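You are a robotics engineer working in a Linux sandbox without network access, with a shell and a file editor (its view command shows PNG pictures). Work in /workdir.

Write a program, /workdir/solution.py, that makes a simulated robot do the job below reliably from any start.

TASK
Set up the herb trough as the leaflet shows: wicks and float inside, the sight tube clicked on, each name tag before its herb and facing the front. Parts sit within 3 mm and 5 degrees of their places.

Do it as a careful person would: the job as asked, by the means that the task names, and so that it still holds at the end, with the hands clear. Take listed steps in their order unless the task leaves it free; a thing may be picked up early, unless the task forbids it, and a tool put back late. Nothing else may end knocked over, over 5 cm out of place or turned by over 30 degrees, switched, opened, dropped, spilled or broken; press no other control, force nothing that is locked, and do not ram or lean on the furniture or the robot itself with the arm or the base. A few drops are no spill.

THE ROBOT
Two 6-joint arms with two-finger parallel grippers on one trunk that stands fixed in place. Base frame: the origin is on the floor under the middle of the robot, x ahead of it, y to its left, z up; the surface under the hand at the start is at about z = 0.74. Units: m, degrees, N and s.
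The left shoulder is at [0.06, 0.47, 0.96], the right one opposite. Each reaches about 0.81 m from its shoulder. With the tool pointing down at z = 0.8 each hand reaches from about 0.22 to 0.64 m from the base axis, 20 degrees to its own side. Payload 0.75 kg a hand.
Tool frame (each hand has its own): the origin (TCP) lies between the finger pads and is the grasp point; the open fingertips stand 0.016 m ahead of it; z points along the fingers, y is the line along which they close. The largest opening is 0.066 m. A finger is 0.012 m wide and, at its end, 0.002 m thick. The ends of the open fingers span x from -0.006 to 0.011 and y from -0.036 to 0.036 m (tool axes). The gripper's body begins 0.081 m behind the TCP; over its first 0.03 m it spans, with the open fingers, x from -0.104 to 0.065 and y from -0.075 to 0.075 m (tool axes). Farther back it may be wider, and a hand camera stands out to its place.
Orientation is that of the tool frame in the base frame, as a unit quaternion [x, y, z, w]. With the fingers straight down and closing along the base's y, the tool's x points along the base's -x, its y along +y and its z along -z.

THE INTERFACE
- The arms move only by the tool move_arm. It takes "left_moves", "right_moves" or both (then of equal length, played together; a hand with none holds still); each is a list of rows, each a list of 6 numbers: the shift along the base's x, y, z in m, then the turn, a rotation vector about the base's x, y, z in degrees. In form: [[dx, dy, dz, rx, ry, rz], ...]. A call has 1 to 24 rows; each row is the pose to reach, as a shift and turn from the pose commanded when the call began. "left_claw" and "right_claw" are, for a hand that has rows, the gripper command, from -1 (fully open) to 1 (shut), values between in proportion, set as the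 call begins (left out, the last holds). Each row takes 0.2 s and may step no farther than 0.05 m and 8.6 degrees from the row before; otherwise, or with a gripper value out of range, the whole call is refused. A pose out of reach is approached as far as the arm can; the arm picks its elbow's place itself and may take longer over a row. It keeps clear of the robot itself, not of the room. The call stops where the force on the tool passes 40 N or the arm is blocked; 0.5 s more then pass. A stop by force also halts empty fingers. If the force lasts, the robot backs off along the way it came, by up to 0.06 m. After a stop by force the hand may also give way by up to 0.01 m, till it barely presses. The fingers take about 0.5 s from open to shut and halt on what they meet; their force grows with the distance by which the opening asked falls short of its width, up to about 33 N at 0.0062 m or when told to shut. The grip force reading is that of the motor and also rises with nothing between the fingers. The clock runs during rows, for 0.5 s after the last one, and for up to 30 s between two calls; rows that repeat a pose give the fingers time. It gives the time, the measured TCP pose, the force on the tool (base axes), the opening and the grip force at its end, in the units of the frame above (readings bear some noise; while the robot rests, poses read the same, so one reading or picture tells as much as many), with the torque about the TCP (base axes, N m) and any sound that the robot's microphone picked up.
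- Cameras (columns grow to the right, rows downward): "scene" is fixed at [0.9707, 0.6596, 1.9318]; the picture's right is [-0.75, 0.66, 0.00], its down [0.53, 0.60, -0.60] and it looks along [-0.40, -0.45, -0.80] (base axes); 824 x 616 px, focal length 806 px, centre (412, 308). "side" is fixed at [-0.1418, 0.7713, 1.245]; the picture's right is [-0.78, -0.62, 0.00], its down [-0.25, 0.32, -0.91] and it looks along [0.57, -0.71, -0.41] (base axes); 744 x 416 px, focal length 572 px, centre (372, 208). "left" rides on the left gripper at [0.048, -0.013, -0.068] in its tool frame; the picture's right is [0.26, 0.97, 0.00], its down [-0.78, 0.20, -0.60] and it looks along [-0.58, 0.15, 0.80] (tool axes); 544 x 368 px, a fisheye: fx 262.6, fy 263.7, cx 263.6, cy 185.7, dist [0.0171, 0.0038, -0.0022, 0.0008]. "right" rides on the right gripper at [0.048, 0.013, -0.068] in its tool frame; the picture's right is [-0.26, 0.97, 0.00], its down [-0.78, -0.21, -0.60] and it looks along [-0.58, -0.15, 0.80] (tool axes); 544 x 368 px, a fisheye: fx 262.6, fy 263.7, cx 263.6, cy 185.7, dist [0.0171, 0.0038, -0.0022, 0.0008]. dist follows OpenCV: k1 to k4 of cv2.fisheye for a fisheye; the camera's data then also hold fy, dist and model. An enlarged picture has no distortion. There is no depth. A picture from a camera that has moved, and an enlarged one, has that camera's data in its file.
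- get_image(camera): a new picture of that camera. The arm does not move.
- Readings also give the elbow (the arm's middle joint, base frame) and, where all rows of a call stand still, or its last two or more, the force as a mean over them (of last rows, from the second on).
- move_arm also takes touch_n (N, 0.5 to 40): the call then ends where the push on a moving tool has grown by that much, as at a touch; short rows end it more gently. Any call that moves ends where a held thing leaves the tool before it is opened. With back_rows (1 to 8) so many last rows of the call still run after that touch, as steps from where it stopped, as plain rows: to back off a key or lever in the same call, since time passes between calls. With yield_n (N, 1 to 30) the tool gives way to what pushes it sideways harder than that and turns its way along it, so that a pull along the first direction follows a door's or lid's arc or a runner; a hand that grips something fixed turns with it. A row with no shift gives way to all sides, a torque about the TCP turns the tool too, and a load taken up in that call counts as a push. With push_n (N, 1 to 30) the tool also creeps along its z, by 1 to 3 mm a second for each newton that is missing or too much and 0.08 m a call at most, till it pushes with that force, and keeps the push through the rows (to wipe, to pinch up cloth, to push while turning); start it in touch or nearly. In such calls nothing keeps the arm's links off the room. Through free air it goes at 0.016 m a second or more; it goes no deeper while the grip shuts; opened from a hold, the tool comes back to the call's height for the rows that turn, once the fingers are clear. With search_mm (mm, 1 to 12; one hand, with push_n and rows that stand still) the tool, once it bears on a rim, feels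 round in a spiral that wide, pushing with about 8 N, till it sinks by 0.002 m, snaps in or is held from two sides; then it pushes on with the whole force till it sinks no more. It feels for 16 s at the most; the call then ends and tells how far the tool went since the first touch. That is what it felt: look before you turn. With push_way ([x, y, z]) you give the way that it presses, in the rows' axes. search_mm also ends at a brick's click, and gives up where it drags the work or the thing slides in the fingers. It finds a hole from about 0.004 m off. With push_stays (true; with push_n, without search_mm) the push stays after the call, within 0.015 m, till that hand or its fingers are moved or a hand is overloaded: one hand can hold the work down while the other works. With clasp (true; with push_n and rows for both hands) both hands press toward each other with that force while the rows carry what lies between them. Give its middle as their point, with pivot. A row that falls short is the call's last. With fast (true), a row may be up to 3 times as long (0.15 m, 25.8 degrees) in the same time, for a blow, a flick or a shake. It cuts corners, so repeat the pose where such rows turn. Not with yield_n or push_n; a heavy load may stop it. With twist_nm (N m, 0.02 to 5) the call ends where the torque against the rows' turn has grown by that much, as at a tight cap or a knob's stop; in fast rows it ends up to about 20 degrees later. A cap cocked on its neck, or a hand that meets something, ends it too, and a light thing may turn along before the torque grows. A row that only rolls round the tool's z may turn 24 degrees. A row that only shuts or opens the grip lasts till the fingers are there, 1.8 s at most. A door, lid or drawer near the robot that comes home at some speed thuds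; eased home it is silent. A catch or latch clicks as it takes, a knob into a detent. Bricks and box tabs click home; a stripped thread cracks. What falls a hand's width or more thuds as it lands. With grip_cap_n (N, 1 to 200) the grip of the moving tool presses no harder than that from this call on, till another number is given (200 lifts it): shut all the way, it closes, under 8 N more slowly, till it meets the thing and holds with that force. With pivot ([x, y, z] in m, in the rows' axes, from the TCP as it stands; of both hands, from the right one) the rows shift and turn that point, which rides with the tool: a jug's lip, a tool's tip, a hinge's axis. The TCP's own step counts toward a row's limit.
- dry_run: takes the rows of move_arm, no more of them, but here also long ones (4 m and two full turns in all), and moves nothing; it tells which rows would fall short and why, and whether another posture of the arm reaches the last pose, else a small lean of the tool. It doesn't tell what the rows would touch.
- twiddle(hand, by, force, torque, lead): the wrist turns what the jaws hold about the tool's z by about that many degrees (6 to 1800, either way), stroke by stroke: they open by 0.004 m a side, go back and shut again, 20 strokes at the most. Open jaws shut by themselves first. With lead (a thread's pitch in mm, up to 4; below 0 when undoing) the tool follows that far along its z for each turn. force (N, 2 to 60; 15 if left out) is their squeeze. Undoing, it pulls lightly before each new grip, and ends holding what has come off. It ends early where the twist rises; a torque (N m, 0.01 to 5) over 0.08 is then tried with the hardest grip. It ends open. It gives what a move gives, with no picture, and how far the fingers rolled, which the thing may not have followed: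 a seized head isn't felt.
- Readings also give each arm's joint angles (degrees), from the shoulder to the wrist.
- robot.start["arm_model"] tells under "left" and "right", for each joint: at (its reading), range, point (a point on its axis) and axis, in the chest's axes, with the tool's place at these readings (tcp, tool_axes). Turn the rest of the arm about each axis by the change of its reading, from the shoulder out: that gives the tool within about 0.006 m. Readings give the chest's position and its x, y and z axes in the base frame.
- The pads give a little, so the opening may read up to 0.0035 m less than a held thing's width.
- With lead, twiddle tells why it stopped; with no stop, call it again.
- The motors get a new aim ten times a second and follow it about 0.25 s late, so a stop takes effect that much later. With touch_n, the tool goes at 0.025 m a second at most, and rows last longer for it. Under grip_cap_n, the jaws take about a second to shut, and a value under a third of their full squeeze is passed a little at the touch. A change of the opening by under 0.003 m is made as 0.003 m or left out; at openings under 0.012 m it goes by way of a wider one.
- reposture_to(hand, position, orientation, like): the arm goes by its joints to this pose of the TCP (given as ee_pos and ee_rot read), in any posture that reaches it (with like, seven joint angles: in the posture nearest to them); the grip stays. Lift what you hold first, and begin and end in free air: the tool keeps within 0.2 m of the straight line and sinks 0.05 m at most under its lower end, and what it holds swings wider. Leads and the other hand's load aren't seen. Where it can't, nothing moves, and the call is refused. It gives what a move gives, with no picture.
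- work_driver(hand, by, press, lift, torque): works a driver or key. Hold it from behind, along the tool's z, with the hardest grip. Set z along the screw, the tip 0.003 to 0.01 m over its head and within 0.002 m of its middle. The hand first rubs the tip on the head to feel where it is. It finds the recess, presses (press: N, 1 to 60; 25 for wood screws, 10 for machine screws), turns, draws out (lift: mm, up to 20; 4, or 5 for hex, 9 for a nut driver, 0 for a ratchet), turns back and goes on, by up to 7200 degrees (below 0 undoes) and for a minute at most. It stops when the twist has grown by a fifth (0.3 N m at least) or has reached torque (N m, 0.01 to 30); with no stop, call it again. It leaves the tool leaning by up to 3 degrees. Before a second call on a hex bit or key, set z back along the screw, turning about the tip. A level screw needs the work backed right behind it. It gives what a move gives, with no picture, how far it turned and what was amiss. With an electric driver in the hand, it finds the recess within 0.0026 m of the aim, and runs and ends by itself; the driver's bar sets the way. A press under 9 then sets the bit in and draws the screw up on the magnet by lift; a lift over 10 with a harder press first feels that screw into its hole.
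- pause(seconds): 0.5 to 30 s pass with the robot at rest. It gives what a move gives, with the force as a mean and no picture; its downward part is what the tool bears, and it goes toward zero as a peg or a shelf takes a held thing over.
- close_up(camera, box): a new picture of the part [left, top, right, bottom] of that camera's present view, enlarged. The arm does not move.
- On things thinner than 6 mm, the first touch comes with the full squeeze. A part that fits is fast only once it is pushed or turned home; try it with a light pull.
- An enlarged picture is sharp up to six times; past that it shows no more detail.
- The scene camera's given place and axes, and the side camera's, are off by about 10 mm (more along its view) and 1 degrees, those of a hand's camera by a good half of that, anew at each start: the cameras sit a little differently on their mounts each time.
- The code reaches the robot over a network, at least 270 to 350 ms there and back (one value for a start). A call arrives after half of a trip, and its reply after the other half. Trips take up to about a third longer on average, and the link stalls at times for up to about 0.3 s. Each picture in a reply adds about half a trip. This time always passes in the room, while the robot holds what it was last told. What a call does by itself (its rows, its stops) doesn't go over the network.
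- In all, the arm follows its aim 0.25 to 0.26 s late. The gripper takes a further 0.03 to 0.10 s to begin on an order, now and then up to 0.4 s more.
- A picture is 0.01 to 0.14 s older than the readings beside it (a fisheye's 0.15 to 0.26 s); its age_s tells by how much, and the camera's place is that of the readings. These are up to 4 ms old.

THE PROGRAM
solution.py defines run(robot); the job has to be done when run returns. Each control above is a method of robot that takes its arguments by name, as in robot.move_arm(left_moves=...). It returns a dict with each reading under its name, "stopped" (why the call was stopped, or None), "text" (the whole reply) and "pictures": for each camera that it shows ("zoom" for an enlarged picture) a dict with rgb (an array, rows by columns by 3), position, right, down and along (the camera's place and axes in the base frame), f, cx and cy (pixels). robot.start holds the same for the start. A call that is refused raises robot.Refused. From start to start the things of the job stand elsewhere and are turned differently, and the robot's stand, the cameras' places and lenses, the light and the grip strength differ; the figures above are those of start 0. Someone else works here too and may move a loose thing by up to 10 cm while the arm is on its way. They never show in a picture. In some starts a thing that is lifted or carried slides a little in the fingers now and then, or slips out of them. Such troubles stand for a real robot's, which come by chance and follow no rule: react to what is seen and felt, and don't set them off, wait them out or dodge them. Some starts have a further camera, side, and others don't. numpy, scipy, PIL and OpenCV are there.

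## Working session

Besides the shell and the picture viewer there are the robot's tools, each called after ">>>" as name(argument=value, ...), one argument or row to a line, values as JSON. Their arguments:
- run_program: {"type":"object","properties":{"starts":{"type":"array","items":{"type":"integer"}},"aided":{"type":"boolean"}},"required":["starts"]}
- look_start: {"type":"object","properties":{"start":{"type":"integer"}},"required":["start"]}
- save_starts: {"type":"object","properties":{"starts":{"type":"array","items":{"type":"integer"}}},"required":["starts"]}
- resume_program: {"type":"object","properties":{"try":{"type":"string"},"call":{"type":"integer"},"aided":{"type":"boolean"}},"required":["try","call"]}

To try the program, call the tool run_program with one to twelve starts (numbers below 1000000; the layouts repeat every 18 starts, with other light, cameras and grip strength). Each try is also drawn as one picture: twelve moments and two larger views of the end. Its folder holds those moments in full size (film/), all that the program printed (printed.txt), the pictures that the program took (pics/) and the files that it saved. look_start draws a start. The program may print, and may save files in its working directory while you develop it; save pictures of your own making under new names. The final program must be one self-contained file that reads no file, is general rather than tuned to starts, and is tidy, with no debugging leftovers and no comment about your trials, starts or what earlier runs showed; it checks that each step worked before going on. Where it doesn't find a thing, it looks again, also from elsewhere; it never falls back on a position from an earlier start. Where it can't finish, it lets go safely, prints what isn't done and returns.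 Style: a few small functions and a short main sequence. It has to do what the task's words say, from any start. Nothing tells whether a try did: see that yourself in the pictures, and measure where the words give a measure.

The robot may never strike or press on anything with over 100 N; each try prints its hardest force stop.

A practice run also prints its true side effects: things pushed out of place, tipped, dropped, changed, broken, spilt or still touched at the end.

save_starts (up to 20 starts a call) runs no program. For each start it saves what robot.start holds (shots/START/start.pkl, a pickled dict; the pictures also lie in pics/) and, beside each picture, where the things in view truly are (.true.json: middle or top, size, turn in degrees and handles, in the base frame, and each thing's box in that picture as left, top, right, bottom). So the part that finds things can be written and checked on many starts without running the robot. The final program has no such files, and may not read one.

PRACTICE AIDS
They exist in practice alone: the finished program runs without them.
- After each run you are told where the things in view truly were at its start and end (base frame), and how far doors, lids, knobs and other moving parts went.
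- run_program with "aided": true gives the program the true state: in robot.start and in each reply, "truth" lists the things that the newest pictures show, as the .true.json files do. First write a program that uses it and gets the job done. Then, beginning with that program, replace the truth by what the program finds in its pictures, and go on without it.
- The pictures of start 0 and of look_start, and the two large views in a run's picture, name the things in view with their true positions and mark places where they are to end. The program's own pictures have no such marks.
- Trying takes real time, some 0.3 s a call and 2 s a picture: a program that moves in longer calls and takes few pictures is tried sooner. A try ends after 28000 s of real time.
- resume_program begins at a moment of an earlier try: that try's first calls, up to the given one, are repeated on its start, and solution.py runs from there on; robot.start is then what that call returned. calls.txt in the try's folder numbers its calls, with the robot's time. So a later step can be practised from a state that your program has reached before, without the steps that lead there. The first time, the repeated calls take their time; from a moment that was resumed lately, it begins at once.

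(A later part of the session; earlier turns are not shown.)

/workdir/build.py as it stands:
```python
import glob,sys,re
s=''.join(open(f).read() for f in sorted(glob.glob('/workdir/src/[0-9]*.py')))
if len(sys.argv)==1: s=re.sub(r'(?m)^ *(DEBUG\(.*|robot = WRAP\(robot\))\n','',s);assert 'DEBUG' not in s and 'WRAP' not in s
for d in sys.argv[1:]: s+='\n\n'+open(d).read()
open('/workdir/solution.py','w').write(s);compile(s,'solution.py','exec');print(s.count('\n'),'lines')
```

```bash
cd /workdir && cat src/40_calibrate.py src/50_fit.py; cat chk.py
```

```text
# ---------------------------------------------------------------- calibration on the grain of the table

def grain(view, xs, ys, height):
    """The fine pattern of the wood at some height as it would look from straight above, and where there is wood."""
    pixels = view.pixels(grid(xs, ys, [height])).reshape(len(xs), len(ys), 2).astype(np.float32)
    flat = np.log(cv2.remap(view.rgb, pixels, None, cv2.INTER_LINEAR).astype(np.float32) + 8)
    warmth = cv2.blur(flat[..., 0] - flat[..., 2], (3, 3))
    usable = cv2.erode((view.frames(pixels) & (warmth > 0.3)).astype(np.float32), np.ones((3, 3)))

    def smooth(image, sigma):
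        return cv2.GaussianBlur(image * usable, (0, 0), sigma) / (cv2.GaussianBlur(usable, (0, 0), sigma) + 1e-4)

    detail = flat[..., :2].mean(-1)
    detail = (detail - smooth(detail, 6)) * usable
    return detail / np.sqrt(smooth(detail ** 2, 8) + 1e-4), usable


def grain_features(view, step=1.2 * MM):
    """Pixels and descriptors of features in the grain."""
    low = np.maximum(view.eye[:2] - 0.38, [0.16, -0.72])
    high = np.minimum(view.eye[:2] + 0.38, [0.85, 0.65])
    detail, usable = grain(view, np.arange(low[0], high[0], step), np.arange(low[1], high[1], step), TABLE)
    detail = np.clip(128 + 40 * detail, 0, 255).astype(np.uint8)
    sift = cv2.SIFT_create(2500, edgeThreshold=15)
    spots = {point.pt: cv2.KeyPoint(*point.pt, point.size, 0, 0, point.octave)
             for point in sift.detect(detail, cv2.erode(usable, np.ones((9, 9))).astype(np.uint8))}
    spots, descriptors = sift.compute(detail, list(spots.values()))
    if len(spots) < 20:
        return np.zeros((0, 2)), np.zeros((0, 128), np.uint8)
    places = np.array([spot.pt[::-1] for spot in spots]) * step + low
    return view.pixels(np.c_[places, np.full(len(places), TABLE)]), descriptors.astype(np.uint8)


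def match_views(first, second, features):
    """Pairs of pixels that show the same spots of the table or the boards."""
    (pixels_a, codes_a), (pixels_b, codes_b) = features[first], features[second]
    a = first.on_level(pixels_a, TABLE)[:, :2].astype(np.float32)
    b = second.on_level(pixels_b, TABLE)[:, :2].astype(np.float32)
    near = (a * a).sum(1)[:, None] + (b * b).sum(1) - 2 * a @ b.T < 0.09 ** 2
    if near.any(1).sum() < 50:
        return pixels_a[:0], pixels_b[:0]
    likeness = unit(codes_a.astype(np.float32)) @ unit(codes_b.astype(np.float32)).T * near
    j = likeness.argmax(1)
    i = np.flatnonzero((likeness.argmax(0)[j] == np.arange(len(j))) & (likeness.max(1) > 0.9))
    if len(i) > 15:
        i = i[cv2.findHomography(a[i] / MM, b[j[i]] / MM, cv2.RANSAC, 3.0)[1].ravel() > 0]
    i = i[::1 + len(i) // 80] if len(i) > 15 else i[:0]
    return pixels_a[i], pixels_b[j[i]]


def crossings(cameras, which, rays):
    """Where matched lines of sight meet: the point, how badly they miss, and the spread of its height."""
    eyes = cameras[which, :3, 3]
    ways = np.einsum('nkij,nkj->nki', cameras[which, :3, :3], rays)
    ways = ways / ways[..., 2:]
    feet = eyes + ways * (TABLE - eyes[..., 2:])
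    apart, parallax = feet[:, 0] - feet[:, 1], ways[:, 1] - ways[:, 0]
    along = unit(parallax)
    height = (apart * along).sum(1) / (norm(parallax) + 1e-9)
    blur = 0.002 * (eyes[..., 2] - TABLE).mean(1)
    return feet.mean(1) + height[:, None] * Z, np.cross(apart, along)[:, 2] / blur, blur / (norm(parallax) + 1e-9)


def levels_of(points, spread):
    """Tells for each point, of a cloud that may be tilted a little, whether it lies on a board; most lie on the table."""
    basis = np.c_[points[:, :2] - points[:, :2].mean(0), np.ones(len(points))]
    sure = np.flatnonzero(spread < 2 * MM)
    sure = sure[::1 + len(sure) // 500]
    planes = grid(np.arange(-30, 31, 6), np.arange(-18, 19, 3), np.arange(-12, 13)) * MM
    heights = points[sure, 2] - planes @ basis[sure].T
    misfit = np.minimum(np.minimum(abs(heights - TABLE), abs(heights - BOARD) + 2 * MM), 4 * MM)
    heights = points[:, 2] - basis @ planes[misfit.sum(1).argmin()]
    return heights > (TABLE + BOARD) / 2


def solve(residuals, start, rounds):
    """Robust least squares for unknowns that are scaled to a prior spread of one, as the residuals are."""
    x = start
    for _ in range(rounds):
        r = residuals(x)
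        slopes = np.array([(residuals(x + 1e-4 * e) - r) / 1e-4 for e in np.eye(len(x))])
        weighted = min(1, 1000 / len(r)) * slopes / (1 + (r / max(2.0, 3 * np.median(abs(r)))) ** 2)
        x = x - np.linalg.solve(weighted @ slopes.T + np.eye(len(x)), weighted @ r + x)
    return x


def calibrate(arms, views):
    """Finds the errors of both arms and their camera mounts from overlapping pictures of the table."""
    mount_spread = np.r_[5 * MM, 5 * MM, 10 * MM, [0.5 * DEG] * 3]
    features = {view: grain_features(view) for view in views}
    which, rays = [], []
    for (i, first), (j, second) in itertools.combinations(enumerate(views), 2):
        a, b = match_views(first, second, features)
        which += [(i, j)] * len(a)
        rays.append(np.stack([first.rays(a), second.rays(b)], 1))
    which, rays = np.array(which), np.concatenate(rays)
    if len(which) < 300:
        raise Failed('too little of the table was recognised to calibrate the arms')
    for arm in arms:
        steps = [difference(arm.read_mount, view.read_mount) for view in views if view.arm is arm]
        arm.read_mount = moved(arm.read_mount, np.mean(steps, 0))

    def meet(x):
        for arm, errors in zip(arms, x[1:].reshape(len(arms), -1)):
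            arm.chain = Chain(arm.shoulder, errors[:-6] * Chain.SPREAD)
            arm.mount = arm.read_mount @ motion(errors[-6:] * mount_spread)
        for view in views:
            view.locate()
        return crossings(np.array([view.pose for view in views]), which, rays)

    def residuals(x, on_board, doubt):
        points, miss, spread = meet(x)
        levels = TABLE + on_board * (BOARD - TABLE + x[0] * MM)
        return np.r_[miss, (points[:, 2] - levels) / spread * np.minimum(1, first_spread / doubt)]

    x = np.zeros(1 + len(arms) * (len(Chain.SPREAD) + 6))
    first_spread = meet(x)[2]
    x = solve(lambda x: residuals(x, 0.3, 30 * MM), x, 5)
    for doubt in (4 * MM, MM, 0.3 * MM):
        on_board = levels_of(meet(x)[0], first_spread)
        x = solve(lambda x: residuals(x, on_board, doubt), x, 3)


# ---------------------------------------------------------------- fitting a part's outline to the edges in pictures

LIKELY, SURE = 0.5, 0.78  # shares of an outline that edges in the pictures confirm


def covers(corners, pixels):
    """Whether each pixel lies in the patch that the corners span."""
    hull = cv2.convexHull(corners.astype(np.float32))
    return np.array([cv2.pointPolygonTest(hull, pixel, False) > 0 for pixel in pixels.tolist()])


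def outline(part, view, others):
    """Points on the part (in its own frame) that lie on a visible outline, their normals in the picture and colours."""
    eye, found = apply(inv(part.pose), view.eye), []
    surroundings = [(owner, piece) for owner in [part, *others] if norm((owner.pose - part.pose)[:3, 3]) < 0.12
                    for piece in owner.pieces if piece.colour in HERBS.values()]
    for piece in part.pieces:
        if piece.colour is None:
            continue
        ways = piece.corners - eye
        axis = unit(np.clip(eye, piece.low, piece.high) - eye)
        across = np.linalg.svd(axis[None])[2][1:]
        order = cv2.convexHull((ways @ across.T / (ways @ axis + 1e-9)[:, None]).astype(np.float32), returnPoints=False)
        loop = piece.corners[np.r_[order.ravel(), order[0]]]
        length = np.r_[0, np.cumsum(norm(np.diff(loop, axis=0)))]
        stations = np.linspace(0.3 * MM, length[-1], 30 + int(150 * length[-1]), endpoint=False)
        edge = np.searchsorted(length, stations) - 1
        along = unit(loop[edge + 1] - loop[edge])
        points = loop[edge] + along * (stations - length[edge])[:, None]
        out = unit(np.cross(points - eye, along))
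        out *= np.sign(((points - piece.corners.mean(0)) * out).sum(1))[:, None]
        pixels, ahead, outside = view.pixels(apply(part.pose, np.array([points, points + MM * along, points + MM * out])))
        normals = unit(ahead - pixels)[:, ::-1] * [1, -1]
        normals *= np.sign((normals * (outside - pixels)).sum(1))[:, None]
        keep = points[:, 2] > part.sunk - 0.1 * MM
        for owner, twin in surroundings:
            if twin is not piece and twin.colour == piece.colour:
                keep &= ~covers(view.pixels(apply(owner.pose, twin.corners)), 1.5 * outside - 0.5 * pixels)
        found.append((points[keep], normals[keep], np.full(keep.sum(), piece.colour)))
    points, normals, colours = map(np.concatenate, zip(*found))
    seen = view.shows(apply(part.pose, points), [part, *others])
    return points[seen], normals[seen], colours[seen]


def edge_profiles(view, points, normals, colours, reach):
    """Along each normal: offsets in pixels, how sharply the picture changes there, and how like the part's edge that is."""
    pixel = max(1.0, view.focal / 600)
    span = np.maximum(reach * view.focal / view.depth(points), 2.5 * pixel)[:, None]
    step = max(0.5 * pixel, span.max() / 50)
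    offsets = np.arange(-int(span.max() / step) - 5, int(span.max() / step) + 6) * step
    lines = view.pixels(points)[:, None] + normals[:, None] * offsets[:, None]
    sideways = normals[:, None, ::-1] * [pixel, -pixel]
    rgb = np.mean([view.colours(lines + k * sideways) for k in (-1, 0, 1)], 0, np.float32)
    roots = np.sqrt(rgb)
    sharpness = norm(roots[:, 6:-2] - roots[:, 2:-6])
    agreement = np.ones_like(sharpness)
    for colour in set(colours) - {'any'}:
        tones = tone(rgb[colours == colour], colour)
        inside = 1 if colour in ('light', 'dark') else np.clip(1.3 + 4 * tones[:, :-8], 0, 1)
        agreement[colours == colour] = np.clip((tones[:, :-8] - tones[:, 8:]) / 0.12, 0, 1) * inside
    light = tone(rgb, 'light')  # in the shade, pale things take on the colour of what is round them
    shaded = np.clip((light[:, 8:] - light[:, :-8]) / 0.12, 0, 1) * np.clip((5 - light[:, :-8]) / 0.2, 0, 0.8)
    agreement = np.maximum(agreement, shaded * (colours == 'pale')[:, None])
    offsets = offsets[4:-4]
    peaks = (sharpness >= np.roll(sharpness, 1, 1)) & (sharpness >= np.roll(sharpness, -1, 1)) & (abs(offsets) <= span)
    return offsets, sharpness, np.minimum(sharpness, np.sqrt(sharpness)) * agreement * peaks


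def edge_slopes(part, view, points, normals):
    """How far a step of the part moves each outline point outward, and the size of a pixel there."""
    outward = np.c_[normals, -(normals * view.rays(view.pixels(points))[:, :2]).sum(1)] @ view.pose[:3, :3].T
    return np.c_[outward, np.cross(points - part.pose[:3, 3], outward)], view.depth(points) / view.focal


def seek(part, views, others, freedom):
    """Moves the part to where, within that freedom, most of its outline has an edge nearby; returns that share.

    Each row of freedom is a step (shift and turn) by which the pose may well be off.
    """
    freedom = freedom[freedom.any(1)]
    steps = scatter(2000, len(freedom)) @ freedom
    total, count = np.zeros(len(steps)), 5
    for view in views:
        points, normals, colours = (entry[::1 + len(views) // 3] for entry in outline(part, view, others))
        if len(points):
            points = apply(part.pose, points)
            slopes, pixel = edge_slopes(part, view, points, normals)
            outward = steps @ slopes.T
            offsets, _, merit = edge_profiles(view, points, normals, colours, abs(outward).max())
            merit = cv2.blur(cv2.dilate(np.minimum(merit, 1), np.ones((1, 5))), (7, 1))
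            columns = np.rint((outward / pixel - offsets[0]) / (offsets[1] - offsets[0])).astype(int)
            total += merit[np.arange(len(points)), np.clip(columns, 0, len(offsets) - 1)].sum(1)
            count += len(points)
    part.pose = moved(part.pose, steps[total.argmax()])
    return total.max() / count


def fit(part, views, others, freedom, start):
    """Moves the part onto the nearest edges, and no farther from start than they call for; returns the share confirmed."""
    x = np.linalg.lstsq(freedom.T, difference(start, part.pose), rcond=None)[0]
    for stage, reach in enumerate(np.geomspace(4 * MM, 1.2 * MM, 4)):
        if stage % 2 == 0:
            outlines = [(view, *outline(part, view, others)) for view in views]
        rows = [nearest_edges(part, *entry, reach) for entry in outlines if len(entry[1])]
        if not rows:
            return 0.0
        slopes, misses, clarity, blur = map(np.concatenate, zip(*rows))
        slopes, change = slopes @ freedom.T, 0 * x
        for scale in (1, 0.5, 0.25, 0.25):
            weights = clarity ** 2 / (1 + ((misses - slopes @ change) / (scale * reach + blur)) ** 2) ** 2
            weighted = slopes.T * weights / (2 * blur + 0.1 * reach) ** 2
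            change = np.linalg.solve(weighted @ slopes + np.eye(len(x)), weighted @ misses - x)
        x = x + change
        part.pose = moved(start, x @ freedom)
    return ((abs(misses - slopes @ change) < 2.5 * blur) & (clarity > 0.4)).sum() / max(len(misses) + 2, 14 * len(views))


def nearest_edges(part, view, points, normals, colours, reach):
    """For each outline point: how a step moves it outward, how far out its edge lies, how clear and how blurred."""
    points = apply(part.pose, points)
    offsets, sharpness, merit = edge_profiles(view, points, normals, colours, reach)
    best = np.clip((merit * (1 - 0.5 * abs(offsets) / offsets[-1])).argmax(1), 1, len(offsets) - 2)
    rows = np.arange(len(best))
    before, top, after = (sharpness[rows, best + k] for k in (-1, 0, 1))
    fraction = np.clip((after - before) / np.maximum(2 * (2 * top - before - after), 1e-6), -1, 1)
    slopes, pixel = edge_slopes(part, view, points, normals)
    misses = (offsets[best] + (offsets[1] - offsets[0]) * fraction) * pixel
    return slopes, misses, np.minimum(merit[rows, best] / 0.8, 1), 0.2 * MM + 0.4 * pixel


def track(part, views, others, freedom, widths=(0, 3, 8)):
    """Follows a part that has moved a little at most; returns the share of its outline that the views confirm."""
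    start, best, best_share = part.pose, part.pose, 0.0
    for width in widths:
        part.pose = start
        if width:
            seek(part, views, others, width * freedom)
        share = fit(part, views, others, max(1, width / 2) * freedom, start) - 0.02 * width
        if share > max(best_share, LIKELY):
            best, best_share = part.pose, share
        if best_share > SURE:
            break
    part.pose = best
    return best_share


def face_lettering(tag, views, others):
    """Turns the tag's pose round if its lettering is on the other side; unseen lettering is taken to face the robot."""
    evidence = 0.01 * tag.pose[0, 1]
    for view, side in itertools.product(views, (-1, 1)):
        points = apply(tag.pose, grid(range(-12, 13), [2 * side], range(22, 29)) * MM)
        way = view.eye - points[0]
        detail = side * way @ tag.pose[:3, 1] / (way @ way) * view.focal * MM
        if detail > 0.5 and view.shows(points, others).all():
            contrast = np.log(view.colours(view.pixels(points)[None])[..., :2].mean(-1) + 8).std()
            evidence -= side * detail * min(contrast - 0.11, 0.1)
            DEBUG('text', tag.name, side, round(detail, 2), round(contrast, 2))
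    if evidence < 0:
        tag.pose = tag.pose @ turn('z', np.pi)


def slack(across, upward, tilt, spin):
    """The freedom of a resting thing, from mm and degrees."""
    return np.diag([across * MM, across * MM, upward * MM, tilt * DEG, tilt * DEG, spin * DEG])


def loose_slack(part):
    """The freedom of a part that may not sit as it should."""
    return slack(2, 2, 0.12 / part.radius, 0.1 / part.radius)
# end poses as the run tool reported them: trough, deck, basil pot, basil tag, wick, chives pot, chives tag, wick, sage pot, sage tag, wick, float, tube  (x y yaw in mm, degrees)
import numpy as np,sys
D={
72:"495 -9 -87;495 -10 -86;504 92;449 88 -86;513 -68;508 11;454 8 -86;508 12;514 -68;459 -72 -86;503 92;524 -125;525 -126",
73:"441 -23 -88;441 -24 -88;452 78;398 75 -87;455 -3;456 -2;401 -5 -88;452 77;458 -83;403 -85 -88;457 -83;467 -140;467 -141",
75:"436 -14 -92;436 -13 -92;453 86;399 88 -92;448 -74;451 6;397 8 -92;450 6;449 -73;395 -71 -91;453 86;454 -132;455 -131",
76:"501 -55 -89;502 -55 -89;515 46;460 44 -88;516 -114;517 -35;462 -36 -88;516 -34;517 -114;464 -116 -88;514 46;526 -173;527 -172",
77:"481 -4 -85;481 -4 -85;487 96;432 92 -85;500 -62;494 19;440 12 -85;487 97;501 -62;447 -67 -84;494 18;513 -120;514 -119",
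78:"464 -29 -87;464 -29 -87;474 73;419 69 -87;482 -88;478 -7;423 -10 -87;477 -8;482 -87;427 -91 -87;473 72;492 -146;493 -145",
80:"445 -52 -90;446 -51 -90;461 50;407 49 -91;460 -112;460 -32;407 -31 -90;460 49;461 -111;406 -111 -90;459 -32;467 -170;468 -169",
81:"556 4 -93;556 5 -93;575 103;521 106 -93;571 23;571 24;516 26 -92;567 -56;568 -56;513 -54 -93;574 103;573 -115;572 -114",
86:"450 -111 -86;451 -111 -86;459 -10;404 -14 -86;469 -170;464 -90;409 -94 -86;458 -10;470 -169;416 -173 -85;463 -90;480 -228;481 -227",
87:"437 -11 -90;437 -10 -90;452 91;397 91 -90;451 90;451 11;397 11 -90;451 -70;452 -69;397 -70 -89;451 10;459 -128;459 -128",
88:"551 -46 -93;550 -45 -93;570 54;516 56 -93;566 -27;566 -26;511 -23 -93;562 -106;562 -105;507 -104 -92;570 53;567 -165;566 -164",
89:"536 -12 -97;537 -12 -97;563 86;509 92 -97;562 85;553 7;499 13 -97;543 -73;544 -73;490 -66 -97;553 6;544 -132;545 -131"}
P=[(-100,14.5),(-20,14.5),(60,14.5)];T=[(x,-40) for x,_ in P];G=[(118,22)]
want=[[(0,0)],P[:1],T[:1],P,P[1:2],T[1:2],P,P[2:],T[2:],P,G,G]
for s,t in D.items():
    r=[list(map(float,e.split())) for e in t.split(';')];a=np.radians(r[0][2]);R=np.array([[np.cos(a),-np.sin(a)],[np.sin(a),np.cos(a)]])
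    e=[np.linalg.norm((np.array(p[:2])-r[0][:2])@R-w,axis=1).min() for p,w in zip(r[1:],want)]
    print(s,'max off %.1f mm'%max(e),'max yaw %d'%max(abs(p[2]-r[0][2]) for p in r if len(p)>2))
```

```bash
cd /workdir && cat fake.py | head -70; grep -l "nearer" runs/025_start*/printed.txt runs/018_start*/printed.txt; python3 build.py && python3 -m pyflakes solution.py 2>&1 | head; grep -n -i "debug\|open(\|pickle\|start [0-9]" solution.py | head
```

```text
# dev only: runs solution.py's logic against a kinematic stand-in after replaying a recorded survey
import sys,os,pickle,time,numpy as np
os.environ['OPENBLAS_NUM_THREADS']='1'
sys.path.insert(0,'/workdir')
from rec import Replay,End
G={'__name__':'sol'};exec(compile(open('/workdir/solution.py').read(),'/workdir/solution.py','exec'),G);globals().update({k:v for k,v in G.items() if k[0]!='_'})
class Fake:
    class Refused(Exception): pass
    def __init__(s,d,trouble=0):
        s.R=Replay(d);s.start=s.R.start;s.n=0;s.t=0;s.N=sorted(s.R.files)[27]+1;s.cmd={};s.true=None;s.held={};s.rng=np.random.default_rng(trouble);s.trouble=trouble;s.gap={'left':.066,'right':.066}
        s.arms=[Arm(s,n) for n in('left','right')];s.r=dict(s.start);s.cmd={a.name:a.command for a in s.arms};s.pic=s.R.get(s.N-1)['pictures']['zoom'];s.d=d;s.cal(s.arms,[])
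    def cal(s,arms,V):
        for a,(c,m,rm) in zip(arms,pickle.load(open(s.d+'/cal.pkl','rb'))): a.chain=Chain(a.shoulder);a.chain.__dict__=c;a.mount=m;a.read_mount=rm
        for v in V: v.locate()
    def views(s,arms):
        V=[];old=[a.reading for a in arms]
        for n,(name,k,r) in enumerate(s.R.L[:s.N]):
            for a in arms:
                if a.name+'_moves' in k: a.reading=r
                if k.get('camera')==a.name: V.append(View(a,s.R.get(n)['pictures']['zoom']))
        for a,r in zip(arms,old): a.reading=r
        return V
    def move_arm(s,**k):
        s.n+=1
        if s.true is None and 'b' in G['_D'] and G['_D']['b'].clutter: s.true={p:p.pose for p in G['_D']['b'].parts if p.pose is not None}
        if s.true and s.trouble==200:
            b=G['_D']['b']
            if b.float in b.assembly: s.trouble=0;s.true[b.deck]=pickle.load(open('/tmp/askew.pkl','rb'));b.doubtful.add(b.deck)
        elif s.true and s.trouble>=100:
            s.trouble=0
            for p in G['_D']['b'].tags: s.true[p]=shift([*(p.pose[:2,3]+s.rng.uniform(-.03,.03,2)),BOARD])@turn('z',s.rng.uniform(0,7))@p.stances[s.rng.integers(1,3)]
        for a in s.arms:
            if a.name+'_moves' not in k: continue
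            rows=np.array(k[a.name+'_moves']);d=np.diff(np.r_[0*rows[:1],rows],axis=0);assert len(rows)<=24 and norm(d[:,:3]).max()<=.05;s.t+=.2*len(rows)+.9
            s.cmd[a.name]=moved(s.cmd[a.name],rows[-1]*[1,1,1,DEG,DEG,DEG]);q=a.nominal.joints(s.cmd[a.name]);q=q-a.sag(q-a.sag(q));q=np.clip(a.joints,q-a.FRICTION,q+a.FRICTION)
            if a.name in s.held:
                p,H=s.held[a.name];T=a.chain.tool(q)@H;fl=G['_D'].get('floor')
                e=None if fl is None else apply(fl,p.middle)-apply(T,p.middle)
                if fl is not None and norm(e[:2])<.01 and e[2]>0: q=a.chain.joints(shift(e[2]*Z)@a.chain.tool(q)) if e[2]<.002 else a.chain.joints(shift((apply(fl,p.middle)-apply(s.true[p],p.middle))*Z)@a.tool)
                M=a.chain.tool(q)@H@inv(s.true[p]);b=G['_D']['b']
                for m in b.assembly if p is b.host else [p]: s.true[m]=shift(((M@s.true[p])-s.true[p])[:3,3]*[1,1,0])@s.true[m] if p is b.host else M@s.true[m]
                if s.trouble and s.rng.random()<.01: print('  [slip]',p.name);s.true[p]=shift(s.rng.uniform(-.02,.02,3)*[1,1,0])@s.origin;del s.held[a.name];s.gap[a.name]=0
            T=a.chain.tool(q)
            if a.name+'_claw' in k:
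                g=(1-k[a.name+'_claw'])/2*.066;assert -1e-9<=g<=.0661
                if g<.001 and a.name not in s.held:
                    for p,P in s.true.items():
                        for gr in getattr(p,'grips',[])+getattr(p,'handles',[]):
                            if (abs(P@p.symmetries@gr.tool-T)*[1,1,1,20]).max((1,2)).min()<.08: s.held[a.name]=(p,inv(T)@P);s.gap[a.name]=gr.width-.001;s.origin=P
                    if a.name not in s.held: s.gap[a.name]=0
                elif g>=.001: s.held.pop(a.name,None);s.gap[a.name]=g
            T=a.nominal.tool(q);s.r={**s.r,a.name+'_ee_pos':T[:3,3],a.name+'_ee_rot':Rotation.from_matrix(T[:3,:3]).as_quat(),a.name+'_finger_gap':s.gap[a.name],'text':'heard: snap' if s.held and 'floor' in G['_D'] and abs(s.true[[*s.held.values()][0][0]]-G['_D']['floor'])[:3,3].max()<.002 and G['_D']['floor'][2,3]>.8 else ''};a.reading=s.r
        return s.r
    def close_up(s,camera,box):
        s.n+=1
        a=[a for a in s.arms if a.name==camera][0];C=a.read_pose()@a.read_mount;L=a.lens;c=np.array([L['cx'],L['cy']]);b=(np.reshape(box,(2,2))-c)/L['f'];b=np.tan(b);f=544/(b[1]-b[0]).max()
        return {'pictures':{'zoom':dict(rgb=s.pic['rgb'],position=C[:3,3],right=C[:3,0],down=C[:3,1],along=C[:3,2],f=f,cx=-b[0,0]*f,cy=-b[0,1]*f)}}
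def patch(F):
    real={k:G[k] for k in('fit','seek','find')}
    def mk(name,reach):
        def f(part,views,others,*a,**k):
            if F.true is None: return real[name](part,views,others,*a,**k)
            if part not in F.true: return .1
            C=F.true[part]@part.symmetries;old=part.pose;T=C[abs(C-(np.eye(4) if old is None else old)).sum((1,2)).argmin()]
            if name!='find' and norm((T-old)[:3,3])>reach: return .1
            part.pose=T;n=sum(len(outline(part,v,others)[0]) for v in views)
            if n<8: part.pose=None if name=='find' else old
            return .9*min(1,n/14)
        G[name]=f
    fl=G['face_lettering'];G['face_lettering']=lambda *a:fl(*a) if F.true is None else None
1778 lines
python3.13: No module named pyflakes
```

```bash
cd /workdir && rm -rf src_026 && cp -r src src_026 && md5sum solution.py && df -h /workdir | tail -1
```

```text
837ce1c517b55290c77dd50e30d031e3  solution.py
/dev/vda        252G   12G   70G  14% /
```

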